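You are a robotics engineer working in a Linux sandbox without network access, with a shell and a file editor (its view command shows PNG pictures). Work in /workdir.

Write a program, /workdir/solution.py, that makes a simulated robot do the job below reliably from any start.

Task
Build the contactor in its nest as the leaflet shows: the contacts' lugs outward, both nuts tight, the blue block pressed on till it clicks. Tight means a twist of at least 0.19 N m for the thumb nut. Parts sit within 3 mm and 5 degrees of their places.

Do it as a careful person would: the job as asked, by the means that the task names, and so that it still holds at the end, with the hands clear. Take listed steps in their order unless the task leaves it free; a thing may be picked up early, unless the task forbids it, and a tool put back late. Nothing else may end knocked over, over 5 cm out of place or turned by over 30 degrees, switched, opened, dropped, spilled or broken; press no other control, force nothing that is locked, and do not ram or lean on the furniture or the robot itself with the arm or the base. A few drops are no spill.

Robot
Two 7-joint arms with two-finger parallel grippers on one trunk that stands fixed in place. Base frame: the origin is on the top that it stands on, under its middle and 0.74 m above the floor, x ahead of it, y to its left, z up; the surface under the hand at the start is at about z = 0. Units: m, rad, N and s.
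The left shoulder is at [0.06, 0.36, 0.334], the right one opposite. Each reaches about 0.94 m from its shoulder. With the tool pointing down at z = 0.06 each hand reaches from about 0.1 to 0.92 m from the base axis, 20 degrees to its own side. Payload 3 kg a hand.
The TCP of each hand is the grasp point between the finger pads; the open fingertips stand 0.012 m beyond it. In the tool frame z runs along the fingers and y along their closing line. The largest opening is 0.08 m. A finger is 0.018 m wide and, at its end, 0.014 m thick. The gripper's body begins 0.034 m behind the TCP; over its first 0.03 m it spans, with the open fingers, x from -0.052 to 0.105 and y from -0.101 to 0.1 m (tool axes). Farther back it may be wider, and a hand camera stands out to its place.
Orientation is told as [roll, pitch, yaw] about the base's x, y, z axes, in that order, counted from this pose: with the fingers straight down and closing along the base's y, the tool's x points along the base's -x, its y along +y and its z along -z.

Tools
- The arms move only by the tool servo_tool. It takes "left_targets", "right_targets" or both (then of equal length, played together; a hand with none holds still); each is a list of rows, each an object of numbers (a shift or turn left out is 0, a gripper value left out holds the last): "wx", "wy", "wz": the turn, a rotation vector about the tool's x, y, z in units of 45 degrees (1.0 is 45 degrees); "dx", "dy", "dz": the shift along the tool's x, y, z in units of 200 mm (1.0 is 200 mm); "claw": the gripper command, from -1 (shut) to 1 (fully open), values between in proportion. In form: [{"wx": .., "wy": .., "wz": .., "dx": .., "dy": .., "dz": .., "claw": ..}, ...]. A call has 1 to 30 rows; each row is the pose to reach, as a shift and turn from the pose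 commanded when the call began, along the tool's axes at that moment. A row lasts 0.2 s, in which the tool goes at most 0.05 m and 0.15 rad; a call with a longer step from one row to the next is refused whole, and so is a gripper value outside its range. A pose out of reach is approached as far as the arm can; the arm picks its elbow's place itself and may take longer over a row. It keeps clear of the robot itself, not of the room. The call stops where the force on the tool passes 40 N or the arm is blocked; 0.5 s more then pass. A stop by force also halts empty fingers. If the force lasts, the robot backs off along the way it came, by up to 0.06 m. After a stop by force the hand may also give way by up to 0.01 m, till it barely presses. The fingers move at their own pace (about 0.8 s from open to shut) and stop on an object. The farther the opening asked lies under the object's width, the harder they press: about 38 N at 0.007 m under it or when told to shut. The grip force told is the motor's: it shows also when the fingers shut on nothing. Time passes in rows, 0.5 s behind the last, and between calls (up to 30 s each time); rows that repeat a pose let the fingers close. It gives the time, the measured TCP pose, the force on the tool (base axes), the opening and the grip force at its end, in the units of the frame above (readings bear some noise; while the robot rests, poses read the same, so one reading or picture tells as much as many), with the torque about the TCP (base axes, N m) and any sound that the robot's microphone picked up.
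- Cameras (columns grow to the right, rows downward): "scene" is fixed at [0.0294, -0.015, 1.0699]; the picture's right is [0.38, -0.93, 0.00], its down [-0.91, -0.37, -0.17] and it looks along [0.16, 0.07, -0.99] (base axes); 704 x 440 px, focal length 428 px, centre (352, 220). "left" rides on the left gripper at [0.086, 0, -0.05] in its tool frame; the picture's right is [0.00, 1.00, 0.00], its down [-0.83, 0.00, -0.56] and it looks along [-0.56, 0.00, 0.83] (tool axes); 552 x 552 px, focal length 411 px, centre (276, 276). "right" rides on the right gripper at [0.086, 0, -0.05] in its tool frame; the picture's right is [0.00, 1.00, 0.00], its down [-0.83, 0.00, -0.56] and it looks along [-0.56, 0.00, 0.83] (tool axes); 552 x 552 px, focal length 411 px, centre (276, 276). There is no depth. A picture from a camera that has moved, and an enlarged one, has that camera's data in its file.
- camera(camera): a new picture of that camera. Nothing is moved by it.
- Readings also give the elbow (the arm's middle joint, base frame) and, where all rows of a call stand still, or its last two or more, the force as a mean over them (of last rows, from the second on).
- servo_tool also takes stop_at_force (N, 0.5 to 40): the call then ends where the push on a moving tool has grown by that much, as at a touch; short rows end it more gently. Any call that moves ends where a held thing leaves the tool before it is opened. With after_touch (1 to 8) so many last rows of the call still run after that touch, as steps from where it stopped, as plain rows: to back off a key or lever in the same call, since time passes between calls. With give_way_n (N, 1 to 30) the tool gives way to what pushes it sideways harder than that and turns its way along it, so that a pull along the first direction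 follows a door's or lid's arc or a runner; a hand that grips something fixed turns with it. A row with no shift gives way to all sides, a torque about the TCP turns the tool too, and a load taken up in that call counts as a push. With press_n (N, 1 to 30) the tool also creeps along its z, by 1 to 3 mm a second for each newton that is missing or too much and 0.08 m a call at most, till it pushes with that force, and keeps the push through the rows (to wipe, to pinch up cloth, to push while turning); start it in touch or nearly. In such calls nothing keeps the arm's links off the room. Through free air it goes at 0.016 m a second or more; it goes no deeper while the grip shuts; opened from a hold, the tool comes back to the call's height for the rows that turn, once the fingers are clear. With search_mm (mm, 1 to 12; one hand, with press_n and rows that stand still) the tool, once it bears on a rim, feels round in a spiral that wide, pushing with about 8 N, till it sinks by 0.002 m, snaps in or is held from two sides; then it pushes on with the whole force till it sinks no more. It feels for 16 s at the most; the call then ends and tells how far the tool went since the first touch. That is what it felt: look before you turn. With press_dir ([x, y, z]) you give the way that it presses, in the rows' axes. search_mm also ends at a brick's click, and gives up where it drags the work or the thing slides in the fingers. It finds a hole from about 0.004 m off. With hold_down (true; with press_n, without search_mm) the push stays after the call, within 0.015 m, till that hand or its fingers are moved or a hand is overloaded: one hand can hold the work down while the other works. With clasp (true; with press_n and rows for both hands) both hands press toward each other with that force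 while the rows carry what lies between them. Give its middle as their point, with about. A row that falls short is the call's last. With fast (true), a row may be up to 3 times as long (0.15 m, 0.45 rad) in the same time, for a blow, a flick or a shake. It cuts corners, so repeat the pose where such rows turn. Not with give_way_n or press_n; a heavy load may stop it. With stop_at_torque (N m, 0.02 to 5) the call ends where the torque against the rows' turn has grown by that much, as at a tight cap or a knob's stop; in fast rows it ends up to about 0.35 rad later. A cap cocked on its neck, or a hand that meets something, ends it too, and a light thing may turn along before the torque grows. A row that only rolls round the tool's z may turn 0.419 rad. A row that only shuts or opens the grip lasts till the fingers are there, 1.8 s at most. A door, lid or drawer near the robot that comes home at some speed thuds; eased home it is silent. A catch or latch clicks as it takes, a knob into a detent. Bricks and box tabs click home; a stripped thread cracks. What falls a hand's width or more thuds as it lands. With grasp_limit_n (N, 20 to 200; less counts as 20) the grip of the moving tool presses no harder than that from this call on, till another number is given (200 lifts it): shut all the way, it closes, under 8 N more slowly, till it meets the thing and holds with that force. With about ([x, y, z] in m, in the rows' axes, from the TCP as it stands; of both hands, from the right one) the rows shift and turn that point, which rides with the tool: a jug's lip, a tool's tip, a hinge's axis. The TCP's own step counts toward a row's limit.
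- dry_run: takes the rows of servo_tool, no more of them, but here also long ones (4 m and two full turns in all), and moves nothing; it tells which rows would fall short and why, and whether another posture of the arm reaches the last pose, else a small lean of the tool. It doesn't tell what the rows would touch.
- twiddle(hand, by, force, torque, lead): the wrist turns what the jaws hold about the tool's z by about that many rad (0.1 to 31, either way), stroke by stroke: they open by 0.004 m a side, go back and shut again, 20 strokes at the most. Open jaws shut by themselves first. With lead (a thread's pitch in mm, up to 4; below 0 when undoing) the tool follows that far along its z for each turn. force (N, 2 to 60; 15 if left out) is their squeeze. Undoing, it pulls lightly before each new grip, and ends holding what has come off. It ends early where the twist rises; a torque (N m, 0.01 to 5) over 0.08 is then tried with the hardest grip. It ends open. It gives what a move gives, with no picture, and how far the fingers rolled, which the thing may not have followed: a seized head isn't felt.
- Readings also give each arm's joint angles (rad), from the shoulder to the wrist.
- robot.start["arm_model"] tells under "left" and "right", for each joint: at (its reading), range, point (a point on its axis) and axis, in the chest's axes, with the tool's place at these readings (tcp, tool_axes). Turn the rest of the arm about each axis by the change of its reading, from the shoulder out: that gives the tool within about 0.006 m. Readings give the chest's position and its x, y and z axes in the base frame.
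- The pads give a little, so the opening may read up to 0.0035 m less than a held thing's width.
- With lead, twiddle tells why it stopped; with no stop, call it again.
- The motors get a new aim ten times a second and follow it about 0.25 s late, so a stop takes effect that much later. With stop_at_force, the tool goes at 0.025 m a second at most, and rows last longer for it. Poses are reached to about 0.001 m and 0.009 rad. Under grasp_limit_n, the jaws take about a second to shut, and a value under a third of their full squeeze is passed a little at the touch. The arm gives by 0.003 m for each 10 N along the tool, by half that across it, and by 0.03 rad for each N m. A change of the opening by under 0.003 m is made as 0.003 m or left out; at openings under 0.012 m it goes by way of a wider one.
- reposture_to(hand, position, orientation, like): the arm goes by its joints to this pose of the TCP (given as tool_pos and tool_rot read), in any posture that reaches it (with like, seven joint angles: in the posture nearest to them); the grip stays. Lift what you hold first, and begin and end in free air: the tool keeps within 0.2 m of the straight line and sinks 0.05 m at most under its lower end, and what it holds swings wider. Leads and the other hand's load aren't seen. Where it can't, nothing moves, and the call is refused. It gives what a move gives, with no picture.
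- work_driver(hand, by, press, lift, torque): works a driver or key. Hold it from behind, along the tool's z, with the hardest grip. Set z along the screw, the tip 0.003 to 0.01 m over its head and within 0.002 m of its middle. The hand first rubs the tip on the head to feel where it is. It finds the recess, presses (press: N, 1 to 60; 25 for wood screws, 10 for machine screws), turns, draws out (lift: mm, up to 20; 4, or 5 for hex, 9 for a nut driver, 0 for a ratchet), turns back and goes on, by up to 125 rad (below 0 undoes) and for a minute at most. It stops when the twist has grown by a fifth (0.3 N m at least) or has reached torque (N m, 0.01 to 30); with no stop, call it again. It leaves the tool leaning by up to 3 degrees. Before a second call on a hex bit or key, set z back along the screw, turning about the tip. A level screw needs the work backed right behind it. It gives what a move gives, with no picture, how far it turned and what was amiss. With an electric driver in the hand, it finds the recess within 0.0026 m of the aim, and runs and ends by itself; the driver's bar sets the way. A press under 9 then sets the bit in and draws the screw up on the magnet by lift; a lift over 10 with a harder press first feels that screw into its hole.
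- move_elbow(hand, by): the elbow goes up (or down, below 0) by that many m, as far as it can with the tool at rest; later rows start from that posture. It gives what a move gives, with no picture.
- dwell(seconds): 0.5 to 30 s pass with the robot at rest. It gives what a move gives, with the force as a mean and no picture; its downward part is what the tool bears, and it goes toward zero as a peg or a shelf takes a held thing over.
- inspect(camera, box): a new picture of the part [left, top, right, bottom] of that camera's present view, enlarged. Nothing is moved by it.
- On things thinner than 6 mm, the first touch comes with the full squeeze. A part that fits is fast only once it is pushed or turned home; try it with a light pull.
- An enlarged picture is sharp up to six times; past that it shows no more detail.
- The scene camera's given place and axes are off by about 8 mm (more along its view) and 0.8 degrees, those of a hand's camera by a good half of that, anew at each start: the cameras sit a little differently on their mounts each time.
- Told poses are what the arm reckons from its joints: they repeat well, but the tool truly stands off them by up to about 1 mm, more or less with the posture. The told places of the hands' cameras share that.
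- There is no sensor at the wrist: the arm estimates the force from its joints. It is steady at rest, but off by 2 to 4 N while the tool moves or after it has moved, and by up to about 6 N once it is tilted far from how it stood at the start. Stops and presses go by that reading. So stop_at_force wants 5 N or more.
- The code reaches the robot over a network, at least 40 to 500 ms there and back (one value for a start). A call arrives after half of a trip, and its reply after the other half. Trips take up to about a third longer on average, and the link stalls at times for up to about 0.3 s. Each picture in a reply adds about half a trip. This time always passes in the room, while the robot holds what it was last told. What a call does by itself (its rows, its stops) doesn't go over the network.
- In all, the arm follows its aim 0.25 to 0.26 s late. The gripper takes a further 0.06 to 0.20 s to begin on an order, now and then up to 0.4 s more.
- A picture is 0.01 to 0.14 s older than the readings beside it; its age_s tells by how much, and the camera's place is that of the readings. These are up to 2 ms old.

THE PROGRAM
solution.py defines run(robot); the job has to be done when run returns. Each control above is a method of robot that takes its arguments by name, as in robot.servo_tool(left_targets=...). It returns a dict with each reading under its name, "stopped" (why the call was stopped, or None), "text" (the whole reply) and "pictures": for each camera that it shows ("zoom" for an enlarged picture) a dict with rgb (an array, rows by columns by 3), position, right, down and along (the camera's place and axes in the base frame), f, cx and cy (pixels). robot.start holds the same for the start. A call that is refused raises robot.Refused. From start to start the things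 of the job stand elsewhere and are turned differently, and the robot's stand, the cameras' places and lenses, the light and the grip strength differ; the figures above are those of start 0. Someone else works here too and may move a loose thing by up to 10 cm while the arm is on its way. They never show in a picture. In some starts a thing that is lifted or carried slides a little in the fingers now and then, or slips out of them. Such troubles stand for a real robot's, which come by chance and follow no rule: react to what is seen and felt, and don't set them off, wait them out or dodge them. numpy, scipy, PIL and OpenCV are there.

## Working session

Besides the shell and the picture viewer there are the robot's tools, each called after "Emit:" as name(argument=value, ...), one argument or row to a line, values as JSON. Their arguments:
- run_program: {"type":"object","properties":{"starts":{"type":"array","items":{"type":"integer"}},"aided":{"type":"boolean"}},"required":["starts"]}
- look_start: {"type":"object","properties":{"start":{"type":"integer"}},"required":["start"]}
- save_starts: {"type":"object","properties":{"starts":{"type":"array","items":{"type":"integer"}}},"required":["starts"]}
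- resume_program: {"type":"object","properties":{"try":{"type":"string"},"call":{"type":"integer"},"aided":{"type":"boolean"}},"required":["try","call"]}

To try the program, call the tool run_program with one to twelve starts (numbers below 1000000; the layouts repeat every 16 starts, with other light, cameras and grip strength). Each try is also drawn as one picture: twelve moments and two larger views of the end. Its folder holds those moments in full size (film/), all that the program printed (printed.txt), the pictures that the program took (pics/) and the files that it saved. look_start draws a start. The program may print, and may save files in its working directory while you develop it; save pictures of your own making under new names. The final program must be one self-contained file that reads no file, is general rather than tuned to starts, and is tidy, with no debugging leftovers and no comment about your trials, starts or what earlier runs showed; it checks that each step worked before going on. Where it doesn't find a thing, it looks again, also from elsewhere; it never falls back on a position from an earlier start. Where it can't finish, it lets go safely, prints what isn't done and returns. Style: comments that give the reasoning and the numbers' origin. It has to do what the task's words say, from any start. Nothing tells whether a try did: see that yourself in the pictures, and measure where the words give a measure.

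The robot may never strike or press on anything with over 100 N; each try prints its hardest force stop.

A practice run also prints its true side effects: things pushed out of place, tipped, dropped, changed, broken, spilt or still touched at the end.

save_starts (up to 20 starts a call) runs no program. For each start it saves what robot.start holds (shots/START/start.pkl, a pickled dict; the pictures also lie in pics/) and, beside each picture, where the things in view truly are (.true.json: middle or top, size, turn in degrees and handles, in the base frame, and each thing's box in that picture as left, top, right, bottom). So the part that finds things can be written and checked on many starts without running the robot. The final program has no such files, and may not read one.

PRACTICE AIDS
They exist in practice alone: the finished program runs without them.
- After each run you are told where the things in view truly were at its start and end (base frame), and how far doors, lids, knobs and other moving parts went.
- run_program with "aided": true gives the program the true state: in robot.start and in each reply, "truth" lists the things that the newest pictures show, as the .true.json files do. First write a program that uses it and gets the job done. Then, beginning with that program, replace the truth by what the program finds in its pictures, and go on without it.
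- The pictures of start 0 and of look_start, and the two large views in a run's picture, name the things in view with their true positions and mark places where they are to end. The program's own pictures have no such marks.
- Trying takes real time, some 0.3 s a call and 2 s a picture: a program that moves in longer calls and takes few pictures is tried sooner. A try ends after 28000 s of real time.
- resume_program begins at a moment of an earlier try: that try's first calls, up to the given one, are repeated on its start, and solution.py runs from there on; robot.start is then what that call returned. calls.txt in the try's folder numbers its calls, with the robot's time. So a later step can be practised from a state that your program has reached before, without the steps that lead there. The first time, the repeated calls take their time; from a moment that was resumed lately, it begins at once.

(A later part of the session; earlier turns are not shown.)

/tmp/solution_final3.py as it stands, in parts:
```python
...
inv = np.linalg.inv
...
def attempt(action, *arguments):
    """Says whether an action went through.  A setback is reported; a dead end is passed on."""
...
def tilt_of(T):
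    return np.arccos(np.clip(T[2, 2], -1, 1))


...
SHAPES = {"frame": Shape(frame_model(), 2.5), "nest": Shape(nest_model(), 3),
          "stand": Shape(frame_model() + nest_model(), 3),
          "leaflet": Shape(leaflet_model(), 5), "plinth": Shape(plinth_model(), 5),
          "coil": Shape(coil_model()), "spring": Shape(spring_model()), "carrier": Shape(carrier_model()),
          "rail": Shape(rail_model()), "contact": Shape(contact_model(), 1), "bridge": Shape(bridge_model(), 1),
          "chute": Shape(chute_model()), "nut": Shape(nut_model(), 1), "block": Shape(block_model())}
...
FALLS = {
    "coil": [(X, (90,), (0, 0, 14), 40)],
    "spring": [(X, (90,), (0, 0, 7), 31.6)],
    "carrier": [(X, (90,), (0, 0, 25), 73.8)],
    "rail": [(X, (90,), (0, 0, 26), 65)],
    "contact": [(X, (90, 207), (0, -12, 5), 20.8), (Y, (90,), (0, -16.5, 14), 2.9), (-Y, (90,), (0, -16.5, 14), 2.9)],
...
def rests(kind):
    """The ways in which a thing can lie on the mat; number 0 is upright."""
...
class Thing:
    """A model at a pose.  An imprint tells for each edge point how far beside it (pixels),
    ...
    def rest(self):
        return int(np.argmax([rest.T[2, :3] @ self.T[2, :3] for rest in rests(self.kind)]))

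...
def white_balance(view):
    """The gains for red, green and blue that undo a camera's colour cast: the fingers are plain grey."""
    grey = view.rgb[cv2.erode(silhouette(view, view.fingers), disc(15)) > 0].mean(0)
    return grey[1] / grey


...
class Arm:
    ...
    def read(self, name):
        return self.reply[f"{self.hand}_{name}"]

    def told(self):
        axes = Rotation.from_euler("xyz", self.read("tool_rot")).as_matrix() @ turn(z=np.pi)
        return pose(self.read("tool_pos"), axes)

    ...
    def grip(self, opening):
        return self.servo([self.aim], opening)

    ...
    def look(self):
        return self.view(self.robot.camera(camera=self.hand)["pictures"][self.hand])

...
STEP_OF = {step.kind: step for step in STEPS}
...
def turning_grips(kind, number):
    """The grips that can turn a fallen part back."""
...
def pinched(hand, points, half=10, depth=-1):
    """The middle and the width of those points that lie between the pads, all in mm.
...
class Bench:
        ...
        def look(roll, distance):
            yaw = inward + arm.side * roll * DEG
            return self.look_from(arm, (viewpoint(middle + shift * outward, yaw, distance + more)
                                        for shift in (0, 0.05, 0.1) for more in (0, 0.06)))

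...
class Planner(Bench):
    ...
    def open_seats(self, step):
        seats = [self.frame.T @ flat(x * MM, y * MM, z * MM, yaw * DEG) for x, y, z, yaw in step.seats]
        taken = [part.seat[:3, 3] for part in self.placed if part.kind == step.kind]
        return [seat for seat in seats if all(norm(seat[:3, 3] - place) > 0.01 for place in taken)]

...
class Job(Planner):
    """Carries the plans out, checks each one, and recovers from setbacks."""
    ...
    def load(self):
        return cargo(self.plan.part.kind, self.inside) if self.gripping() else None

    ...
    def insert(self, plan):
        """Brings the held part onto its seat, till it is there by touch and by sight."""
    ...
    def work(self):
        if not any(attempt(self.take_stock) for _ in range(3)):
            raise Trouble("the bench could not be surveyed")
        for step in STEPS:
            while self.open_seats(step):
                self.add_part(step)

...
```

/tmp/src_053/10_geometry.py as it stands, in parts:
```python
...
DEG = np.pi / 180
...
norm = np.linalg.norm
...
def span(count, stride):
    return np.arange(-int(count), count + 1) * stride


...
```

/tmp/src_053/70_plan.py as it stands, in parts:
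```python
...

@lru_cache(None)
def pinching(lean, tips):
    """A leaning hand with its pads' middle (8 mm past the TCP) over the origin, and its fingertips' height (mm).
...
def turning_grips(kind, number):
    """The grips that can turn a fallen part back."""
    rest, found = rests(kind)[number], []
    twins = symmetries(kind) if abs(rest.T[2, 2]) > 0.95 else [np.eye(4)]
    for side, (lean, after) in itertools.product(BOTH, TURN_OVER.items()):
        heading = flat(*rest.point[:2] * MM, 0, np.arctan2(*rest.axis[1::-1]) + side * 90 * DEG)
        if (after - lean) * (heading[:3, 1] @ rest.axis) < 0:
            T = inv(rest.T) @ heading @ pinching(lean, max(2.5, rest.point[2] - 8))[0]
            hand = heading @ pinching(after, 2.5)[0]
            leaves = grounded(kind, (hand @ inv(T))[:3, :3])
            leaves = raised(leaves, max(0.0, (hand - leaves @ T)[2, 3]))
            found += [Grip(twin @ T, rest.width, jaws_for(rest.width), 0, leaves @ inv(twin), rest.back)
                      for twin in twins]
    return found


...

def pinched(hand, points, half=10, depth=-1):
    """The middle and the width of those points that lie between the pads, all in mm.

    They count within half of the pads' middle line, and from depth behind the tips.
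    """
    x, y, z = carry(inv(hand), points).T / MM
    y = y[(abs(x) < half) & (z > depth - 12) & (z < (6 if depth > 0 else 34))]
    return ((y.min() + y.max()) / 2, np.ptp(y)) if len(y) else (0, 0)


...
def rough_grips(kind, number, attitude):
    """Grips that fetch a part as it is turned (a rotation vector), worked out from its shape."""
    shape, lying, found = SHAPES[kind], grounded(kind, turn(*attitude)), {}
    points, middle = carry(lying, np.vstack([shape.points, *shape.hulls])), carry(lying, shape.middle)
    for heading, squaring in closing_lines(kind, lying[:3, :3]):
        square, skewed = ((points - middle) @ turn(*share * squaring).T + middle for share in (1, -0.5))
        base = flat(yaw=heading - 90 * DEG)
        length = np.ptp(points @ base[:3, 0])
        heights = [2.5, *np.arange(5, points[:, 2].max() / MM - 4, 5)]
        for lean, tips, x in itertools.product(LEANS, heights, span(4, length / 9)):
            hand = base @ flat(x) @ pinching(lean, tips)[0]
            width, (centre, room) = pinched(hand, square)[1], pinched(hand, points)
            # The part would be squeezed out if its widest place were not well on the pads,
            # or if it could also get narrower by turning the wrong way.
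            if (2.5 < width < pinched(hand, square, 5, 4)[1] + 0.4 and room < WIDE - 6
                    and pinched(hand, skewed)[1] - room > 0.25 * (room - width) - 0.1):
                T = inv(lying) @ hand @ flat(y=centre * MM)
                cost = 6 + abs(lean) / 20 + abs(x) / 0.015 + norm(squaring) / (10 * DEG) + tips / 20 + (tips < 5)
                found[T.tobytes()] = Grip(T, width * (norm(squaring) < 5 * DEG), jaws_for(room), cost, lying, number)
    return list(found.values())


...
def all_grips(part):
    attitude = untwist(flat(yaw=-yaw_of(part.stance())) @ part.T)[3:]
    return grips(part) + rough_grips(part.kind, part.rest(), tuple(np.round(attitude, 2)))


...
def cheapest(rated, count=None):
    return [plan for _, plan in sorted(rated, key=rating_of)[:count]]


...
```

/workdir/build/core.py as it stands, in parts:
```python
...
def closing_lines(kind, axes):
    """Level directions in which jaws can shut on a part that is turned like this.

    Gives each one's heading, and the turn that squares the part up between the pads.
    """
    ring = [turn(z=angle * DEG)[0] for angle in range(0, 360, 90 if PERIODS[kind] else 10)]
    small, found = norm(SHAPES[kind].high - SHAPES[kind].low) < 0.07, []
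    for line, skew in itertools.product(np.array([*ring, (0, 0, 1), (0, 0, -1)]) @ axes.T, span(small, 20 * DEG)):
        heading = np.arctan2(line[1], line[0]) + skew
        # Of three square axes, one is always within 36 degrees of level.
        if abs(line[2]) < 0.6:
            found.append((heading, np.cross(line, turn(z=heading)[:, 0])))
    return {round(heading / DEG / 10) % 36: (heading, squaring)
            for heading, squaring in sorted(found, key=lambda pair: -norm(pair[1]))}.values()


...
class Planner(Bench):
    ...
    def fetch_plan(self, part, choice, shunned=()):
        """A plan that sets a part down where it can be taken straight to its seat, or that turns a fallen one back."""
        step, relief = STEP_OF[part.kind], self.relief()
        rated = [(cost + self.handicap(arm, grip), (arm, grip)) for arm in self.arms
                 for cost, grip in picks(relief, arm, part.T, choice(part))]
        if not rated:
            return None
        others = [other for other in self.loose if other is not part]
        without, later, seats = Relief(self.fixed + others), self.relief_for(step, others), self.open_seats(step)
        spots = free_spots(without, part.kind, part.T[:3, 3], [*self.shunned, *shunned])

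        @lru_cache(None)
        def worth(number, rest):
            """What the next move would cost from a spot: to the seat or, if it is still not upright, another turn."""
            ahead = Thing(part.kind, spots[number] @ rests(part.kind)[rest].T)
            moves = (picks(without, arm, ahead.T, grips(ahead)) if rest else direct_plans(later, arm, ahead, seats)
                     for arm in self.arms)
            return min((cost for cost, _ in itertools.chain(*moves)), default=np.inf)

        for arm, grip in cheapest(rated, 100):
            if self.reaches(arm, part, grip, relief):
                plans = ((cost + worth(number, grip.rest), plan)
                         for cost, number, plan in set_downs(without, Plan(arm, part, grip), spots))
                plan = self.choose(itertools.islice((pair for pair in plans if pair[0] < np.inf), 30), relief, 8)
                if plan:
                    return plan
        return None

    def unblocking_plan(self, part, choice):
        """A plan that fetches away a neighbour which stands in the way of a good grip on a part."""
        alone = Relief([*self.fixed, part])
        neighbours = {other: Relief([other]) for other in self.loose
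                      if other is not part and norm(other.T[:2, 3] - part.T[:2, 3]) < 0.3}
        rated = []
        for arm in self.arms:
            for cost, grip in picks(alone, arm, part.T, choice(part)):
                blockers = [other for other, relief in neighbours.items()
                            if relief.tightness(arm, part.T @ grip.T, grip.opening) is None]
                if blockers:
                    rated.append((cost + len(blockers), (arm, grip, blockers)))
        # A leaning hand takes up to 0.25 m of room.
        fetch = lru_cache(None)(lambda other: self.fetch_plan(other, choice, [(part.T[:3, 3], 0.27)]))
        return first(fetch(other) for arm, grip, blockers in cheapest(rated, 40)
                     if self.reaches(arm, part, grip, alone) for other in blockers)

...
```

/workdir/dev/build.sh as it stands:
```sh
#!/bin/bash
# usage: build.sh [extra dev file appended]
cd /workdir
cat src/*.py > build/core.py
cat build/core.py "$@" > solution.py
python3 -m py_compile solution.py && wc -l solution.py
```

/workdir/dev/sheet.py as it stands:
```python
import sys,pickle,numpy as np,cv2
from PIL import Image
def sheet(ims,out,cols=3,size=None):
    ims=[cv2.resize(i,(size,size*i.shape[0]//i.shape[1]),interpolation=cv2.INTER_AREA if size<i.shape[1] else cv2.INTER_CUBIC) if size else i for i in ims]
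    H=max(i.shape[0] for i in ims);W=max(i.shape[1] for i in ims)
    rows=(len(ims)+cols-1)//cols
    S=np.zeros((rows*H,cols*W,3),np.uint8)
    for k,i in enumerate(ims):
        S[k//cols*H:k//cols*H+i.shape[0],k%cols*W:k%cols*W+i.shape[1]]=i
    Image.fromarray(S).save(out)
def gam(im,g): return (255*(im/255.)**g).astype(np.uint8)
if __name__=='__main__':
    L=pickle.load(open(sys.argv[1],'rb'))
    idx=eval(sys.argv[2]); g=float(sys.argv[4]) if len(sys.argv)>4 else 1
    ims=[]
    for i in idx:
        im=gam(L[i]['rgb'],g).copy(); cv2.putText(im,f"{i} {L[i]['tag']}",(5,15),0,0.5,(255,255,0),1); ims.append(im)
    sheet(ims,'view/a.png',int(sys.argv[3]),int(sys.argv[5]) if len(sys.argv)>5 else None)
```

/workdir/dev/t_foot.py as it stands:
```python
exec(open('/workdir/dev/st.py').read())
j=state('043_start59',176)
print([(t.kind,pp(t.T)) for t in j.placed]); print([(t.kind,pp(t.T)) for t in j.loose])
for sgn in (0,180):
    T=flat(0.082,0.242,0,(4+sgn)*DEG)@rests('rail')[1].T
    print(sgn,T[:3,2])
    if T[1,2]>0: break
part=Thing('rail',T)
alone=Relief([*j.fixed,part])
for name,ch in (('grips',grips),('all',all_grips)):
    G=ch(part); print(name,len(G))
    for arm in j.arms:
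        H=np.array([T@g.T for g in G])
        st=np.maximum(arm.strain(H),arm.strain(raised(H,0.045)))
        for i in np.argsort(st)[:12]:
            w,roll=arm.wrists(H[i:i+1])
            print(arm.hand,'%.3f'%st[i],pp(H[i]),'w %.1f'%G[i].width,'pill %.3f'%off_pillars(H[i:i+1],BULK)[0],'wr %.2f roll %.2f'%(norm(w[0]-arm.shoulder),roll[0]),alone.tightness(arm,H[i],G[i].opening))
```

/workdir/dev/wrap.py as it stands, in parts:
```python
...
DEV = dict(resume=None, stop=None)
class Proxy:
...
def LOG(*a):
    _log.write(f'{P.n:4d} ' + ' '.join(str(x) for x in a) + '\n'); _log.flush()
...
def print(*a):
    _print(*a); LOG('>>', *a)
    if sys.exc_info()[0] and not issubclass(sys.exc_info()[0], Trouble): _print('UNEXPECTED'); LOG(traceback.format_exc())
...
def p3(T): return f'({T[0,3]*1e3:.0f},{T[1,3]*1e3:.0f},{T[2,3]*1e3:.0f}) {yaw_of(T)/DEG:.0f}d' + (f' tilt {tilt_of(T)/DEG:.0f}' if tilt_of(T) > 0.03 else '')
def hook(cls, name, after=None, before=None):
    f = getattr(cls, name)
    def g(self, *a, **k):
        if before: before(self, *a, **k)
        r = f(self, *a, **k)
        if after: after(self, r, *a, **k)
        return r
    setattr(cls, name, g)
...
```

```bash
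cd /workdir && cat > dev/opt_mid.py <<'E'

# resume in the middle of a plain run: the stock is taken anew, with the built parts at their seats
BUILT = [('coil', 0), ('spring', 0), ('carrier', 0), ('rail', None)]
def run(robot):
    global P, _log, JOB
    P = Proxy(robot); _log = open('dev.log', 'w'); t0 = time.time()
    P.start = pickle.load(open('/workdir/shots/0/start.pkl', 'rb'))
    job = JOB = Job(P)
    for a in job.arms:
        a.reply = robot.dwell(seconds=0.5); a.aim = a.told(); a.gains = 1.0; a.gains = white_balance(a.look())
    job.fallen.add('rail')
    g = job.gauge
    def gauge(arm):
        g(arm); job.placed = []
        for kind, i in BUILT:
            seats = job.open_seats(STEP_OF[kind])
            seat = seats[i] if i is not None else max(seats, key=lambda s: s[0, 3])
            t = Thing(kind, seat); t.seat = seat; job.placed.append(t)
    job.gauge = gauge
    DEV['stop'] = lambda j: len(j.placed) > 4
    try:
        try: job.work(); print('BUILT')
        except Trouble as t: print('NOT FINISHED', t)
    except SystemExit: pass
    except Exception: print(traceback.format_exc()[-2500:])
    pickle.dump(REC, open('rec.pkl', 'wb')); LOG('END real %.0f cpu %.0f' % (time.time() - t0, time.process_time()))
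hook(Planner, 'reaches', lambda j, r, arm, part, grip, relief: LOG('   reaches', arm.hand, part.kind, p3(part.T @ grip.T), 'no route' if r is None else r))
hook(Planner, 'workable', lambda j, r, plan, relief: LOG('   workable', plan.arm.hand, plan.part.kind, p3(plan.part.T @ plan.grip.T), p3(plan.target), r))
_na = Job.add_part
def _ap(j, step):
    for _ in range(NTRY):
        attempt(j.advance, step)
        if len(j.placed) > 4: break
    raise SystemExit
NTRY = 2
Job.add_part = _ap
E
dev/build.sh dev/wrap.py dev/opt_mid.py
```

```text
2621 solution.py
```

Emit:
resume_program(
  try="053_start123",
  call=308,
)

```text
start 123: the program ran to its end; ended at 760 s after 134 calls; force stops 0; side effects: none; picture: runs/054_start123/film.png
truly, at the start (base frame, m): magnet coil middle [0.476, 0.292, 0.014], turned 36.0 degrees; return spring middle [0.397, -0.068, 0.007], turned -177.0 degrees; contact carrier middle [0.391, 0.334, 0.02], turned 71.0 degrees; contact bridge middle [0.213, -0.179, 0.006], turned -129.0 degrees; contact bridge middle [0.207, -0.283, 0.006], turned 57.0 degrees; contact bridge middle [0.298, -0.263, 0.006], turned -151.0 degrees; terminal rail middle [0.267, 0.204, 0.011], turned 67.0 degrees; fixed contact middle [0.399, -0.379, 0.01], turned 137.0 degrees; fixed contact middle [0.438, -0.278, 0.01], turned 97.0 degrees; fixed contact middle [0.113, 0.035, 0.01], turned -104.0 degrees; terminal rail middle [0.076, 0.225, 0.011], turned 6.0 degrees; fixed contact middle [0.125, -0.042, 0.01], turned 26.0 degrees; fixed contact middle [0.274, -0.192, 0.01], turned -162.0 degrees; fixed contact middle [0.17, -0.031, 0.01], turned -177.0 degrees; arc chute middle [0.39, 0.109, 0.02], turned -123.0 degrees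; thumb nut middle [0.256, -0.448, 0.007], turned 113.0 degrees
truly, at the end (base frame, m): magnet coil middle [0.25, 0.001, 0.026], turned 90.0 degrees; return spring middle [0.249, 0.001, 0.047], turned -147.0 degrees; contact carrier middle [0.25, 0.001, 0.074], turned 90.0 degrees; contact bridge middle [0.213, -0.179, 0.006], turned -129.0 degrees; contact bridge middle [0.207, -0.283, 0.006], turned 57.0 degrees; contact bridge middle [0.298, -0.263, 0.006], turned -151.0 degrees; terminal rail middle [0.28, 0.0, 0.077], turned 90.0 degrees; fixed contact middle [0.399, -0.379, 0.01], turned 137.0 degrees; fixed contact middle [0.438, -0.278, 0.01], turned 97.0 degrees; fixed contact middle [0.322, 0.141, 0.01], turned 90.0 degrees; terminal rail middle [0.082, 0.242, 0.013], turned 4.0 degrees; fixed contact middle [0.125, -0.042, 0.01], turned 26.0 degrees; fixed contact middle [0.274, -0.192, 0.01], turned -162.0 degrees; fixed contact middle [0.362, -0.14, 0.01], turned -180.0 degrees; arc chute middle [0.141, 0.139, 0.02], turned 180.0 degrees; thumb nut middle [0.256, -0.448, 0.007], turned 113.0 degrees
Setback: no rail can be taken from where it lies
Setback: no rail can be taken from where it lies
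```

```bash
cd /workdir && cut -c1-260 runs/054_start123/dev.log | tail -70; ls runs/054_start123/state
```

```text
  45    calibrated 4 0.53 0.56 0.58 0.60
  45 gauge right -5.5 -0.1 -6.6 0.5 0.4 0.5 frame 249.6 1.4 -0.1 -0.0 0.0 89.9 nest -0.2 0.2 -0.0 -0.0 0.0 0.0
  63    calibrated 4 0.49 0.59 0.55 0.57
  63 gauge left -0.2 -1.6 -6.7 0.4 0.2 -0.1 frame 248.0 -0.2 -0.1 -0.0 0.0 90.1 nest -0.4 -0.3 0.0 0.0 0.0 0.1
 104    new rail (80,230,13) -175d tilt 90 rest 1 pic 48
 104 stock leaflet (552,-0,-0) 90d missing {} 14 [('contact', '(361,-141,0) 180d'), ('contact', '(397,-379,0) 137d'), ('block', '(268,-133,-0) 84d'), ('contact', '(122,-42,0) 26d'), ('nut', '(255,-448,0) -0d'), ('contact', '(272,-193,0) -162d'), ('contact', '(
 104 checkpoint cpu 16
 105    [dry] row 5, 6, 7, 8 (row 5: the arm would meet the robot's body; short by 0.013 m and 0.035 rad; no 
 105    reaches left rail (145,240,29) -176d tilt 60 False
 109    [dry] row 6, 7, 8 (row 6: the arm would meet the robot's body; short by 0.009 m and 0.017 rad; no cle
 109    reaches right rail (145,240,29) -176d tilt 60 False
 110    [dry] row 6, 7, 8 (row 6: the arm would meet the robot's body; short by 0.06 m and 0.087 rad; no clea
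 110    reaches left rail (145,240,27) -176d tilt 60 False
 111    [dry] row 6, 7, 8 (row 6: the arm would meet the robot's body; short by 0.009 m and 0.017 rad; no cle
 111    reaches right rail (145,240,27) -176d tilt 60 False
 117    new rail (80,230,13) -175d tilt 90 rest 1 pic 52
 117 >> Setback: no rail can be taken from where it lies
 117 checkpoint cpu 18
 118    [dry] row 5, 6, 7, 8 (row 5: the arm would meet the robot's body; short by 0.052 m and 0.105 rad; no 
 118    reaches left rail (144,240,29) -175d tilt 60 False
 123    [dry] row 6, 7, 8 (row 6: the arm would meet the robot's body; short by 0.009 m and 0.017 rad; no cle
 123    reaches right rail (144,240,29) -175d tilt 60 False
 124    [dry] row 6, 7, 8 (row 6: the arm would meet the robot's body; short by 0.063 m and 0.087 rad; no cle
 124    reaches left rail (144,240,27) -175d tilt 60 False
 125    [dry] row 6, 7, 8 (row 6: the arm would meet the robot's body; short by 0.009 m and 0.017 rad; no cle
 125    reaches right rail (144,240,27) -175d tilt 60 False
 132    new rail (80,230,13) -175d tilt 90 rest 1 pic 56
 132 >> Setback: no rail can be taken from where it lies
 132 END real 132 cpu 19
104.pkl
117.pkl
```

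```bash
cd /workdir && grep -n "^def span" -A4 src/10_geometry.py && python3 - <<'E'
import sys; sys.path.insert(0,'/workdir/dev'); from ed import *
sub('''    small, found = norm(SHAPES[kind].high - SHAPES[kind].low) < 0.07, []
    for line, skew in itertools.product(np.array([*ring, (0, 0, 1), (0, 0, -1)]) @ axes.T, span(small, 20 * DEG)):
''','''    # The jaws may shut somewhat askew; less so on a long part, whose far end then swings round.
    skews, found = span(1, (20 if norm(SHAPES[kind].high - SHAPES[kind].low) < 0.07 else 11) * DEG), []
    for line, skew in itertools.product(np.array([*ring, (0, 0, 1), (0, 0, -1)]) @ axes.T, skews):
''')
E
time python3 dev/t_foot.py | tail -26; sed -i 's/^NTRY = 2/NTRY = 8/' dev/opt_mid.py; dev/build.sh dev/wrap.py dev/opt_mid.py
```

```text
122:def span(count, stride):
123-    return np.arange(-int(count), count + 1) * stride
124-
125-
126-def spread(*values):
right 1.533 (80.5,264.1,19.6) yaw -86.0 tilt 50.0 w 65.0 pill -0.097 wr 0.73 roll 0.69 1
all 1088
left 0.899 (147.6,240.1,27.0) yaw 172.9 tilt 60.0 w 0.0 pill 0.020 wr 0.28 roll 1.11 2
left 0.900 (147.6,240.3,28.8) yaw 172.9 tilt 60.0 w 0.0 pill 0.020 wr 0.28 roll 1.11 1
left 0.901 (147.6,240.5,33.8) yaw 172.9 tilt 60.0 w 0.0 pill 0.020 wr 0.28 roll 1.12 0
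left 0.901 (147.2,240.2,24.3) yaw 172.9 tilt 55.0 w 0.0 pill 0.020 wr 0.27 roll 1.12 1
left 0.902 (147.2,240.3,29.3) yaw 172.9 tilt 55.0 w 0.0 pill 0.020 wr 0.26 roll 1.12 0
left 0.902 (147.2,240.4,21.4) yaw 172.9 tilt 55.0 w 0.0 pill 0.020 wr 0.27 roll 1.12 2
left 0.923 (146.7,241.1,17.2) yaw 173.0 tilt 48.0 w 0.0 pill 0.016 wr 0.24 roll 1.13 1
left 0.926 (146.7,240.8,19.7) yaw 173.0 tilt 48.0 w 0.0 pill 0.016 wr 0.24 roll 1.13 1
left 0.931 (146.6,240.2,24.7) yaw 173.0 tilt 48.0 w 0.0 pill 0.016 wr 0.24 roll 1.13 0
left 0.937 (146.6,240.2,29.7) yaw 173.0 tilt 48.0 w 0.0 pill 0.016 wr 0.24 roll 1.14 0
left 0.951 (132.9,240.6,27.0) yaw 172.9 tilt 60.0 w 0.0 pill 0.010 wr 0.27 roll 1.12 2
left 0.951 (132.9,240.6,28.8) yaw 172.9 tilt 60.0 w 0.0 pill 0.010 wr 0.27 roll 1.13 1
right 0.899 (147.6,240.1,27.0) yaw 172.9 tilt 60.0 w 0.0 pill 0.020 wr 0.58 roll 1.93 None
right 0.900 (147.6,240.3,28.8) yaw 172.9 tilt 60.0 w 0.0 pill 0.020 wr 0.58 roll 1.94 None
right 0.901 (147.6,240.5,33.8) yaw 172.9 tilt 60.0 w 0.0 pill 0.020 wr 0.58 roll 1.94 None
right 0.901 (147.2,240.2,24.3) yaw 172.9 tilt 55.0 w 0.0 pill 0.020 wr 0.57 roll 1.95 None
right 0.902 (147.2,240.3,29.3) yaw 172.9 tilt 55.0 w 0.0 pill 0.020 wr 0.57 roll 1.96 None
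right 0.902 (147.2,240.4,21.4) yaw 172.9 tilt 55.0 w 0.0 pill 0.020 wr 0.57 roll 1.95 None
right 0.921 (146.6,240.2,24.7) yaw 173.0 tilt 48.0 w 0.0 pill 0.016 wr 0.56 roll 1.98 0
right 0.921 (146.6,240.2,29.7) yaw 173.0 tilt 48.0 w 0.0 pill 0.016 wr 0.56 roll 1.99 0
right 0.922 (146.7,240.8,19.7) yaw 173.0 tilt 48.0 w 0.0 pill 0.016 wr 0.57 roll 1.98 1
right 0.922 (146.7,241.1,17.2) yaw 173.0 tilt 48.0 w 0.0 pill 0.016 wr 0.57 roll 1.97 1
right 0.931 (118.2,234.1,17.3) yaw -75.0 tilt 27.0 w 0.0 pill 0.014 wr 0.46 roll 0.25 None
right 0.933 (114.6,233.1,19.8) yaw -75.0 tilt 27.0 w 0.0 pill 0.013 wr 0.46 roll 0.26 None
2622 solution.py
real	0m1.561s
user	0m1.427s
sys	0m0.118s
```

Emit:
resume_program(
  try="053_start123",
  call=308,
)

```text
start 123: the program ran to its end; ended at 948 s after 321 calls; force stops 0; side effects: none; picture: runs/055_start123/film.png
truly, at the start (base frame, m): magnet coil middle [0.476, 0.292, 0.014], turned 36.0 degrees; return spring middle [0.397, -0.068, 0.007], turned -177.0 degrees; contact carrier middle [0.391, 0.334, 0.02], turned 71.0 degrees; contact bridge middle [0.213, -0.179, 0.006], turned -129.0 degrees; contact bridge middle [0.207, -0.283, 0.006], turned 57.0 degrees; contact bridge middle [0.298, -0.263, 0.006], turned -151.0 degrees; terminal rail middle [0.267, 0.204, 0.011], turned 67.0 degrees; fixed contact middle [0.399, -0.379, 0.01], turned 137.0 degrees; fixed contact middle [0.438, -0.278, 0.01], turned 97.0 degrees; fixed contact middle [0.113, 0.035, 0.01], turned -104.0 degrees; terminal rail middle [0.076, 0.225, 0.011], turned 6.0 degrees; fixed contact middle [0.125, -0.042, 0.01], turned 26.0 degrees; fixed contact middle [0.274, -0.192, 0.01], turned -162.0 degrees; fixed contact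 middle [0.17, -0.031, 0.01], turned -177.0 degrees; arc chute middle [0.39, 0.109, 0.02], turned -123.0 degrees; thumb nut middle [0.256, -0.448, 0.007], turned 113.0 degrees
truly, at the end (base frame, m): magnet coil middle [0.25, 0.001, 0.026], turned 90.0 degrees; return spring middle [0.249, 0.001, 0.047], turned -147.0 degrees; contact carrier middle [0.25, 0.001, 0.074], turned 90.0 degrees; contact bridge middle [0.213, -0.179, 0.006], turned -129.0 degrees; contact bridge middle [0.207, -0.283, 0.006], turned 57.0 degrees; contact bridge middle [0.298, -0.263, 0.006], turned -151.0 degrees; terminal rail middle [0.28, 0.0, 0.077], turned 90.0 degrees; fixed contact middle [0.399, -0.379, 0.01], turned 137.0 degrees; fixed contact middle [0.438, -0.278, 0.01], turned 97.0 degrees; fixed contact middle [0.322, 0.141, 0.01], turned 90.0 degrees; terminal rail middle [0.283, 0.271, 0.013], turned -40.0 degrees; fixed contact middle [0.125, -0.042, 0.01], turned 26.0 degrees; fixed contact middle [0.274, -0.192, 0.01], turned -162.0 degrees; fixed contact middle [0.362, -0.14, 0.01], turned -180.0 degrees; arc chute middle [0.225, 0.181, 0.02], turned -174.0 degrees; thumb nut middle [0.256, -0.448, 0.007], turned 113.0 degrees
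Setback: no rail can be taken from where it lies
Setback: no rail can be taken from where it lies
Setback: no rail can be taken from where it lies
Setback: the right arm stopped on its way: stopped in row 7 (right hand): the held thing left the tool; the commanded pose is now the measured one
Setback: the fingers closed to 0.0 mm on the rail
```

```bash
cd /workdir && cut -c1-200 runs/055_start123/dev.log | sed -n '6,400p' | grep -v '\[dry\]' | awk '{k=$2" "$3" "$4" "$NF; if (k==p && ($2=="reaches"||$2=="workable")) {n++} else {if(n) print "      ... x" n; n=0; print}; p=k}' | head -120
```

```text
  62 gauge left 0.8 -1.7 -6.7 0.4 0.1 0.2 frame 247.8 -0.2 -0.1 -0.0 0.0 89.9 nest -0.4 -0.3 0.0 0.0 0.0 0.1
 103    new rail (80,231,13) -176d tilt 90 rest 1 pic 48
 103 stock leaflet (551,-0,-0) 90d missing {} 14 [('contact', '(360,-141,0) 180d'), ('contact', '(396,-379,0) 137d'), ('bridge', '(210,-179,0) 51d'), ('contact', '(272,-193,0) -162d'), ('block', '(267
 103 checkpoint cpu 15
 104    reaches left rail (144,239,30) 173d tilt 48 False
 108    reaches right rail (143,239,30) 173d tilt 40 False
      ... x2
 111    reaches left rail (15,230,34) 15d tilt 60 False
      ... x1
 112    reaches right rail (15,230,34) 15d tilt 60 no route
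 113    reaches left rail (15,229,27) 15d tilt 60 False
 113    reaches right rail (15,229,29) 15d tilt 60 no route
      ... x1
 114    reaches left rail (144,240,20) 173d tilt 48 False
      ... x8
 123    reaches right rail (143,240,20) 173d tilt 40 False
 124    reaches left rail (130,239,29) 173d tilt 60 False
      ... x5
 130    reaches right rail (145,240,29) -176d tilt 60 False
 131    reaches left rail (145,240,27) -176d tilt 60 False
 132    reaches right rail (145,240,27) -176d tilt 60 False
 139    new rail (80,230,13) -176d tilt 90 rest 1 pic 52
 139 >> Setback: no rail can be taken from where it lies
 139 checkpoint cpu 18
 140    reaches left rail (143,239,30) 173d tilt 48 False
 145    reaches right rail (143,239,30) 173d tilt 40 False
      ... x2
 148    reaches left rail (14,230,34) 15d tilt 60 False
      ... x1
 149    reaches right rail (14,230,34) 15d tilt 60 no route
 150    reaches left rail (14,229,27) 15d tilt 60 False
 150    reaches right rail (14,229,29) 15d tilt 60 no route
      ... x1
 151    reaches left rail (143,240,20) 173d tilt 48 False
      ... x8
 160    reaches right rail (143,240,20) 173d tilt 40 False
 161    reaches left rail (130,239,29) 173d tilt 60 False
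      ... x5
 167    reaches right rail (145,240,29) -176d tilt 60 False
 168    reaches left rail (145,240,27) -176d tilt 60 False
 169    reaches right rail (145,240,27) -176d tilt 60 False
 175    new rail (83,231,13) -176d tilt 90 rest 1 pic 56
 175 >> Setback: no rail can be taken from where it lies
 175 checkpoint cpu 20
 176    reaches left rail (147,239,30) 173d tilt 48 False
 180    reaches right rail (146,239,30) 173d tilt 40 False
      ... x6
 187    reaches left rail (133,239,30) 173d tilt 48 False
 188    reaches right rail (145,240,17) 173d tilt 30 False
 189    reaches left rail (146,239,25) 173d tilt 40 False
      ... x4
 194    reaches right rail (146,240,20) 173d tilt 40 False
 195    reaches left rail (148,239,24) 173d tilt 55 False
      ... x11
 207    reaches right rail (148,241,29) -176d tilt 60 False
 208    reaches left rail (148,240,29) -176d tilt 55 False
 209    reaches right rail (148,240,29) -176d tilt 55 False
 210    reaches left rail (133,240,20) 173d tilt 48 False
      ... x1
 212    reaches right rail (148,241,27) -176d tilt 60 False
 213    reaches left rail (148,240,24) -176d tilt 55 False
 214    reaches right rail (148,240,24) -176d tilt 55 False
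 215    reaches left rail (148,240,21) -176d tilt 55 False
 216    reaches right rail (148,240,21) -176d tilt 55 False
 217    reaches left rail (146,240,20) 173d tilt 40 False
      ... x1
 225    new rail (82,231,13) -176d tilt 90 rest 1 pic 60
 225 >> Setback: no rail can be taken from where it lies
 225 checkpoint cpu 22
 226    reaches left rail (146,240,30) 173d tilt 48 False
 231    reaches right rail (145,239,30) 173d tilt 40 False
      ... x6
 238    reaches left rail (132,240,30) 173d tilt 48 False
 239    reaches right rail (144,240,17) 173d tilt 30 False
 240    reaches left rail (146,240,20) 173d tilt 48 False
      ... x1
 242    reaches left rail (147,240,29) 173d tilt 55 True
 243    reaches right chute (139,138,35) -0d True
 244    workable right chute (139,138,35) -0d (360,280,0) 0d True
 244 PICK chute right (139,138,1) -0d w 49.9 hand (139,138,35) -0d -> MAT (360,280,0) 0d drop None rest 0 0
 256    took 0.4 -0.1 -1.1 0.1 -0.1 -0.0 z 0.8 sup 0.90 open 49.6 pic 63
 260    [servo_tool stopped: stopped in row 7 (right hand): the held thing left the tool; the commanded pose is now the]
 260 >> Setback: the right arm stopped on its way: stopped in row 7 (right hand): the held thing left the tool; the commanded pose is now the measured one
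 260 RECOVER at (278,227,88) -0d gripping False
 273    new chute (223,181,0) 6d rest 0 pic 68
 273 checkpoint cpu 26
 278    reaches right rail (145,239,30) 173d tilt 40 True
 279    workable right rail (145,239,30) 173d tilt 40 (275,251,13) 150d tilt 90 True
 279 PICK rail right (82,231,13) -176d tilt 90 w 0.0 hand (145,239,30) 173d tilt 40 -> MAT (275,251,13) 150d tilt 90 drop None rest 1 1
 281    short 2.8 -2.0 1.1 -0.1 0.1 0.1 at (176,164,153) 174d tilt 35 [0.408, 0.475, 0.822, 2.159, 0.326, 0.846, 1.058]
 282    short 3.7 -2.6 1.5 -0.2 -0.0 0.1 at (144,242,68) 174d tilt 40 [0.621, 0.841, 0.717, 1.888, 0.236, 0.759, 1.127]
 283    short 3.5 -2.5 1.3 -0.2 -0.0 0.1 at (144,242,68) 174d tilt 40 [0.623, 0.841, 0.717, 1.89, 0.234, 0.759, 1.129]
 284    reconsider rail rest 1 pic 69
 287    reconsider rail rest 1 pic 70
 296    held 0.0 0.0 0.0 -0.0 0.0 0.0 sup 0.04 open 9.6 pic 71
 298    [servo_tool stopped: stopped in row 5 (right hand): the force on the tool changed by as much as was asked; the ]
 301    gone rail (275,251,13) 150d tilt 90 pic 72
 301    new rail (280,262,13) 139d tilt 90 rest 1 pic 72
 301 checkpoint cpu 29
 304    short 2.4 -2.2 1.9 0.3 -0.0 -0.2 at (398,-378,682) 180d [-0.093, -0.456, 0.026, 1.597, 0.007, 2.0, -0.063]
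 305    short 2.4 -2.2 1.9 0.3 -0.0 -0.2 at (398,-378,682) 180d [-0.093, -0.456, 0.026, 1.595, 0.007, 2.0, -0.063]
 307    reaches left rail (300,286,20) -131d tilt 50 True
 308    workable left rail (300,286,20) -131d tilt 50 (342,301,2) -60d tilt 10 True
 308 PICK rail left (280,262,13) 139d tilt 90 w 65 hand (300,286,20) -131d tilt 50 -> MAT (342,301,2) -60d tilt 10 drop None rest 1 0
 311    reconsider rail rest 1 pic 73
 315 >> Setback: the fingers closed to 0.0 mm on the rail
 315 RECOVER at (301,286,20) -131d tilt 50 gripping False
 319    new rail (274,263,13) 140d tilt 90 rest 1 pic 74
 319 END real 232 cpu 30
```

```bash
cd /workdir && cut -c1-130 runs/055_start123/dev.log | awk '$1>=176 && $1<=243' | grep -v gauge | paste - - | sed 's/  */ /g; s/the arm would//; s/; no.*\t/ |/' | cut -c1-170 | head -64; cat > dev/t_turn.py <<'E'
exec(open('/workdir/dev/h.py').read())
for kind in FALLS:
    sh=SHAPES[kind]; pts=np.vstack([sh.points,*sh.hulls])
    for n in range(1,len(rests(kind))):
        seen=set()
        for g in turning_grips(kind,n):
            H=rests(kind)[n].T@g.T
            k=round(tilt_of(H)/DEG)
            if k in seen: continue
            seen.add(k)
            print(kind,n,'lean',k,'w',g.width,*('%.1f'%pinched(g.T,pts,h,d)[1] for h,d in ((10,-1),(9,0.1),(8,1),(7,2),(6,3),(5,4))))
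E
python3 dev/t_turn.py
```

```text
 176 [dry] row 6, 7, 8, 9 (row 6:  meet the robot's body; short by 0.004 m and 0.0 rad; anoth	 176 reaches left rail (147,239,30) 173d tilt 48 False
 180 [dry] row 7, 8, 9 (row 7:  meet the robot's body; short by 0.005 m and 0.0 rad; another 	 180 reaches right rail (146,239,30) 173d tilt 40 False
 181 [dry] row 7, 8, 9 (row 7:  meet the robot's body; short by 0.007 m and 0.0 rad | 181 reaches right rail (146,240,35) 173d tilt 40 False
 182 [dry] row 7, 8, 9 (row 7:  meet the robot's body; short by 0.005 m and 0.0 rad; another 	 182 reaches right rail (146,239,25) 173d tilt 40 False
 183 [dry] row 7, 8, 9 (row 7:  meet the robot's body; short by 0.007 m and 0.0 rad | 183 reaches right rail (145,240,25) 173d tilt 30 False
 184 [dry] row 7, 8, 9 (row 7:  meet the robot's body; short by 0.007 m and 0.0 rad | 184 reaches right rail (145,239,30) 173d tilt 30 False
 185 [dry] row 7, 8, 9 (row 7:  meet the robot's body; short by 0.007 m and 0.0 rad | 185 reaches right rail (145,240,35) 173d tilt 30 False
 186 [dry] row 7, 8, 9 (row 7:  meet the robot's body; short by 0.007 m and 0.0 rad | 186 reaches right rail (145,240,20) 173d tilt 30 False
 187 [dry] row 6, 7, 8 (row 6:  meet the robot's body; short by 0.073 m and 0.087 rad | 187 reaches left rail (133,239,30) 173d tilt 48 False
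 188 [dry] row 7, 8, 9 (row 7:  meet the robot's body; short by 0.007 m and 0.0 rad | 188 reaches right rail (145,240,17) 173d tilt 30 False
 189 [dry] row 5, 6, 7, 8 (row 5:  meet the robot's body; short by 0.007 m and 0.0 rad; anoth	 189 reaches left rail (146,239,25) 173d tilt 40 False
 190 [dry] row 6, 7, 8 (row 6:  meet the robot's body; short by 0.006 m and 0.0 rad; another 	 190 reaches left rail (147,239,25) 173d tilt 48 False
 191 [dry] row 7, 8, 9 (row 7:  meet the robot's body; short by 0.015 m and 0.017 rad; anothe	 191 reaches left rail (148,239,29) 173d tilt 55 False
 192 [dry] row 6, 7, 8 (row 6:  meet the robot's body; short by 0.007 m and 0.0 rad; another 	 192 reaches left rail (147,240,20) 173d tilt 48 False
 193 [dry] row 6, 7, 8 (row 6:  meet the robot's body; short by 0.014 m and 0.017 rad | 193 reaches left rail (148,239,34) 173d tilt 60 False
 194 [dry] row 7, 8, 9 (row 7:  meet the robot's body; short by 0.007 m and 0.0 rad; another 	 194 reaches right rail (146,240,20) 173d tilt 40 False
 195 [dry] row 7, 8, 9 (row 7:  meet the robot's body; short by 0.015 m and 0.017 rad; anothe	 195 reaches left rail (148,239,24) 173d tilt 55 False
 196 [dry] row 6, 7, 8 (row 6:  meet the robot's body; short by 0.007 m and 0.0 rad; another 	 196 reaches left rail (147,240,17) 173d tilt 48 False
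 197 [dry] row 6, 7, 8 (row 6:  meet the robot's body; short by 0.013 m and 0.017 rad; anothe	 197 reaches left rail (148,239,29) 173d tilt 60 False
 198 [dry] row 7, 8, 9 (row 7:  meet the robot's body; short by 0.015 m and 0.017 rad; anothe	 198 reaches left rail (148,239,21) 173d tilt 55 False
 199 [dry] row 6, 7, 8 (row 6:  meet the robot's body; short by 0.013 m and 0.017 rad; anothe	 199 reaches left rail (148,239,27) 173d tilt 60 False
 200 [dry] row 6, 7, 8 (row 6:  meet the robot's body; short by 0.071 m and 0.105 rad | 200 reaches left rail (134,239,29) 173d tilt 60 False
 201 [dry] row 7, 8, 9 (row 7:  meet the robot's body; short by 0.073 m and 0.105 rad | 201 reaches left rail (133,239,29) 173d tilt 55 False
 202 [dry] row 6, 7, 8 (row 6:  meet the robot's body; short by 0.071 m and 0.105 rad | 202 reaches left rail (134,239,27) 173d tilt 60 False
 203 [dry] row 7, 8, 9 (row 7:  meet the robot's body; short by 0.073 m and 0.105 rad | 203 reaches left rail (133,239,24) 173d tilt 55 False
 204 [dry] row 7, 8, 9 (row 7:  meet the robot's body; short by 0.073 m and 0.105 rad | 204 reaches left rail (133,240,21) 173d tilt 55 False
 205 [dry] row 6, 7, 8 (row 6:  meet the robot's body; short by 0.073 m and 0.087 rad | 205 reaches left rail (133,239,25) 173d tilt 48 False
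 206 [dry] row 6, 7, 8 (row 6:  meet the robot's body; short by 0.052 m and 0.07 rad | 206 reaches left rail (148,241,29) -176d tilt 60 False
 207 [dry] row 6, 7, 8 (row 6:  meet the robot's body; short by 0.011 m and 0.017 rad | 207 reaches right rail (148,241,29) -176d tilt 60 False
 208 [dry] row 7, 8, 9 (row 7:  meet the robot's body; short by 0.054 m and 0.07 rad | 208 reaches left rail (148,240,29) -176d tilt 55 False
 209 [dry] row 7, 8, 9 (row 7:  meet the robot's body; short by 0.012 m and 0.017 rad | 209 reaches right rail (148,240,29) -176d tilt 55 False
 210 [dry] row 6, 7, 8 (row 6:  meet the robot's body; short by 0.073 m and 0.087 rad | 210 reaches left rail (133,240,20) 173d tilt 48 False
 211 [dry] row 6, 7, 8 (row 6:  meet the robot's body; short by 0.052 m and 0.07 rad | 211 reaches left rail (148,241,27) -176d tilt 60 False
 212 [dry] row 6, 7, 8 (row 6:  meet the robot's body; short by 0.011 m and 0.017 rad | 212 reaches right rail (148,241,27) -176d tilt 60 False
 213 [dry] row 7, 8, 9 (row 7:  meet the robot's body; short by 0.054 m and 0.07 rad | 213 reaches left rail (148,240,24) -176d tilt 55 False
 214 [dry] row 7, 8, 9 (row 7:  meet the robot's body; short by 0.012 m and 0.017 rad | 214 reaches right rail (148,240,24) -176d tilt 55 False
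 215 [dry] row 7, 8, 9 (row 7:  meet the robot's body; short by 0.054 m and 0.07 rad; another	 215 reaches left rail (148,240,21) -176d tilt 55 False
 216 [dry] row 7, 8, 9 (row 7:  meet the robot's body; short by 0.012 m and 0.017 rad | 216 reaches right rail (148,240,21) -176d tilt 55 False
 217 [dry] row 5, 6, 7, 8 (row 5:  meet the robot's body; short by 0.007 m and 0.0 rad; anoth	 217 reaches left rail (146,240,20) 173d tilt 40 False
 218 [dry] row 5, 6, 7, 8 (row 5:  meet the robot's body; short by 0.007 m and 0.0 rad; anoth	 218 reaches left rail (146,240,17) 173d tilt 40 False
 225 new rail (82,231,13) -176d tilt 90 rest 1 pic 60	 225 >> Setback: no rail can be taken from where it lies
 225 checkpoint cpu 22	 226 [dry] row 6, 7, 8, 9 (row 6:  meet the robot's body; short by 0.006 m and 0.0 rad; anoth
 226 reaches left rail (146,240,30) 173d tilt 48 False	 231 [dry] row 7, 8, 9 (row 7:  meet the robot's body; short by 0.007 m and 0.0 rad; another 
 231 reaches right rail (145,239,30) 173d tilt 40 False	 232 [dry] row 7, 8, 9 (row 7:  meet the robot's body; short by 0.007 m and 0.0 rad; no clear
 232 reaches right rail (146,240,35) 173d tilt 40 False	 233 [dry] row 7, 8, 9 (row 7:  meet the robot's body; short by 0.007 m and 0.0 rad; another 
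 233 reaches right rail (145,240,25) 173d tilt 40 False	 234 [dry] row 7, 8, 9 (row 7:  meet the robot's body; short by 0.007 m and 0.0 rad; no clear
 234 reaches right rail (144,240,30) 173d tilt 30 False	 235 [dry] row 7, 8, 9 (row 7:  meet the robot's body; short by 0.007 m and 0.0 rad; no clear
 235 reaches right rail (144,240,35) 173d tilt 30 False	 236 [dry] row 7, 8, 9 (row 7:  meet the robot's body; short by 0.008 m and 0.0 rad; no clear
 236 reaches right rail (144,240,20) 173d tilt 30 False	 237 [dry] row 7, 8, 9 (row 7:  meet the robot's body; short by 0.007 m and 0.0 rad; no clear
 237 reaches right rail (144,240,25) 173d tilt 30 False	 238 [dry] row 6, 7, 8 (row 6:  meet the robot's body; short by 0.064 m and 0.07 rad; no clea
 238 reaches left rail (132,240,30) 173d tilt 48 False	 239 [dry] row 7, 8, 9 (row 7:  meet the robot's body; short by 0.008 m and 0.0 rad; no clear
 239 reaches right rail (144,240,17) 173d tilt 30 False	 240 [dry] row 8 (row 8:  meet the robot's body; short by 0.042 m and 0.0 rad; another postur
 240 reaches left rail (146,240,20) 173d tilt 48 False	 241 [dry] row 8 (row 8:  meet the robot's body; short by 0.04 m and 0.0 rad; another posture
 241 reaches left rail (146,240,25) 173d tilt 48 False	 242 reaches left rail (147,240,29) 173d tilt 55 True
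 243 reaches right chute (139,138,35) -0d True	
coil 1 lean 30 w 40 42.0 42.0 42.0 42.0 42.0 19.4
coil 1 lean 50 w 40 42.0 42.0 42.0 42.0 42.0 42.0
spring 1 lean 30 w 31.6 31.6 31.6 31.6 31.6 29.2 29.2
spring 1 lean 50 w 31.6 31.6 31.6 31.6 31.6 31.6 29.2
carrier 1 lean 30 w 73.8 73.8 73.8 73.8 73.8 73.8 73.8
carrier 1 lean 50 w 73.8 73.8 73.8 73.8 73.8 73.8 73.8
rail 1 lean 30 w 65 65.0 65.0 65.0 63.5 60.8 0.0
rail 1 lean 50 w 65 63.5 62.9 0.0 0.0 0.0 0.0
contact 1 lean 30 w 20.8 20.8 20.8 20.8 20.8 20.8 20.8
contact 1 lean 50 w 20.8 20.8 20.8 20.8 20.8 20.8 20.8
contact 2 lean 30 w 20.8 20.8 20.8 20.8 20.8 20.8 20.8
contact 2 lean 50 w 20.8 20.8 20.8 20.8 20.8 20.8 20.8
contact 3 lean 30 w 2.9 21.0 2.9 2.9 2.9 2.9 2.9
contact 3 lean 50 w 2.9 2.9 2.9 2.9 2.9 2.9 2.9
contact 4 lean 30 w 2.9 21.0 2.9 2.9 2.9 2.9 2.9
contact 4 lean 50 w 2.9 2.9 2.9 2.9 2.9 2.9 2.9
bridge 1 lean 30 w 45.8 45.8 45.8 45.8 45.8 45.8 45.8
bridge 1 lean 50 w 45.8 45.8 45.8 45.8 45.8 45.8 45.8
bridge 2 lean 30 w 45.8 45.8 45.8 45.8 45.8 45.8 45.8
bridge 2 lean 50 w 45.8 45.8 45.8 45.8 45.8 45.8 45.8
bridge 3 lean 30 w 15.8 15.8 15.8 15.8 15.8 15.8 15.8
bridge 3 lean 50 w 15.8 15.8 15.8 15.8 15.8 15.8 15.8
chute 1 lean 30 w 22 22.0 22.0 22.0 22.0 22.0 0.0
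chute 1 lean 50 w 22 22.0 22.0 22.0 22.0 0.0 0.0
nut 1 lean 30 w 24.4 24.4 24.4 24.4 24.4 24.4 24.4
nut 1 lean 50 w 24.4 24.4 24.4 24.4 24.4 24.4 24.4
nut 2 lean 30 w 24.4 24.4 24.4 24.4 24.4 24.4 24.2
nut 2 lean 50 w 24.4 24.4 24.4 24.4 24.4 24.4 23.8
block 1 lean 30 w 39.8 39.8 39.8 39.8 0.0 0.0 0.0
block 1 lean 50 w 39.8 39.8 39.8 39.8 39.8 39.8 39.8
block 2 lean 30 w 39.8 39.8 39.8 39.8 39.8 39.8 39.8
block 2 lean 50 w 39.8 39.8 39.8 39.8 39.8 39.8 39.8
block 3 lean 30 w 32 32.0 32.0 32.0 0.0 0.0 0.0
block 3 lean 50 w 32 32.0 32.0 32.0 32.0 32.0 32.0
```

```bash
cd /workdir && python3 - <<'E'
import sys,re; sys.path.insert(0,'/workdir/dev'); from ed import *
p='/workdir/src/70_plan.py'; s=open(p).read()
a=s.index('def pinched('); b=s.index('@lru_cache(None)\ndef rough_grips')
block=s[a:b]; s=s[:a]+s[b:]
c=s.index('@lru_cache(None)\ndef upright_grips'); s=s[:c]+block+s[c:]
open(p,'w').write(s)
sub('''        if (after - lean) * (heading[:3, 1] @ rest.axis) < 0:
            T = inv(rest.T) @ heading @ pinching(lean, max(2.5, rest.point[2] - 8))[0]
''','''        T = inv(rest.T) @ heading @ pinching(lean, max(2.5, rest.point[2] - 8))[0]
        covered = pinched(T, SHAPES[kind].points, 8, 1)[1] > rest.width - 3     # by more than the pads' very edge
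        if covered and (after - lean) * (heading[:3, 1] @ rest.axis) < 0:
''')
sub('span(4, length / 9)','span(5, length / 10)')
sub('cheapest(rated, 40)','cheapest(rated, 100)')
E
python3 dev/t_turn.py | cut -d' ' -f1-4 | tr '\n' ';'; echo; python3 - <<'E'
exec(open('/workdir/dev/h.py').read())
for kind in FALLS:
    t=time.time()
    print(kind,[len(all_grips(Thing(kind,r.T))) for r in rests(kind)],'%.1f s'%(time.time()-t))
E
sed -i 's/^NTRY = 8/NTRY = 10/' dev/opt_mid.py; dev/build.sh dev/wrap.py dev/opt_mid.py
```

```text
coil 1 lean 30;coil 1 lean 50;spring 1 lean 30;spring 1 lean 50;carrier 1 lean 30;carrier 1 lean 50;rail 1 lean 30;contact 1 lean 30;contact 1 lean 50;contact 2 lean 30;contact 2 lean 50;contact 3 lean 30;contact 3 lean 50;contact 4 lean 30;contact 4 lean 50;bridge 1 lean 30;bridge 1 lean 50;bridge 2 lean 30;bridge 2 lean 50;bridge 3 lean 30;bridge 3 lean 50;chute 1 lean 30;chute 1 lean 50;nut 1 lean 30;nut 1 lean 50;nut 2 lean 30;nut 2 lean 50;block 1 lean 30;block 1 lean 50;block 2 lean 30;block 2 lean 50;block 3 lean 30;block 3 lean 50;
coil [3612, 5787] 1.8 s
spring [1804, 2156] 1.1 s
carrier [2542, 463] 1.4 s
rail [800, 981] 1.0 s
contact [983, 3057, 879, 1884, 1884] 2.0 s
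bridge [1004, 1761, 1042, 6124] 2.0 s
chute [2810, 2266] 2.2 s
nut [3096, 1332, 1152] 1.7 s
block [3906, 3299, 3880, 4767] 2.8 s
2623 solution.py
```

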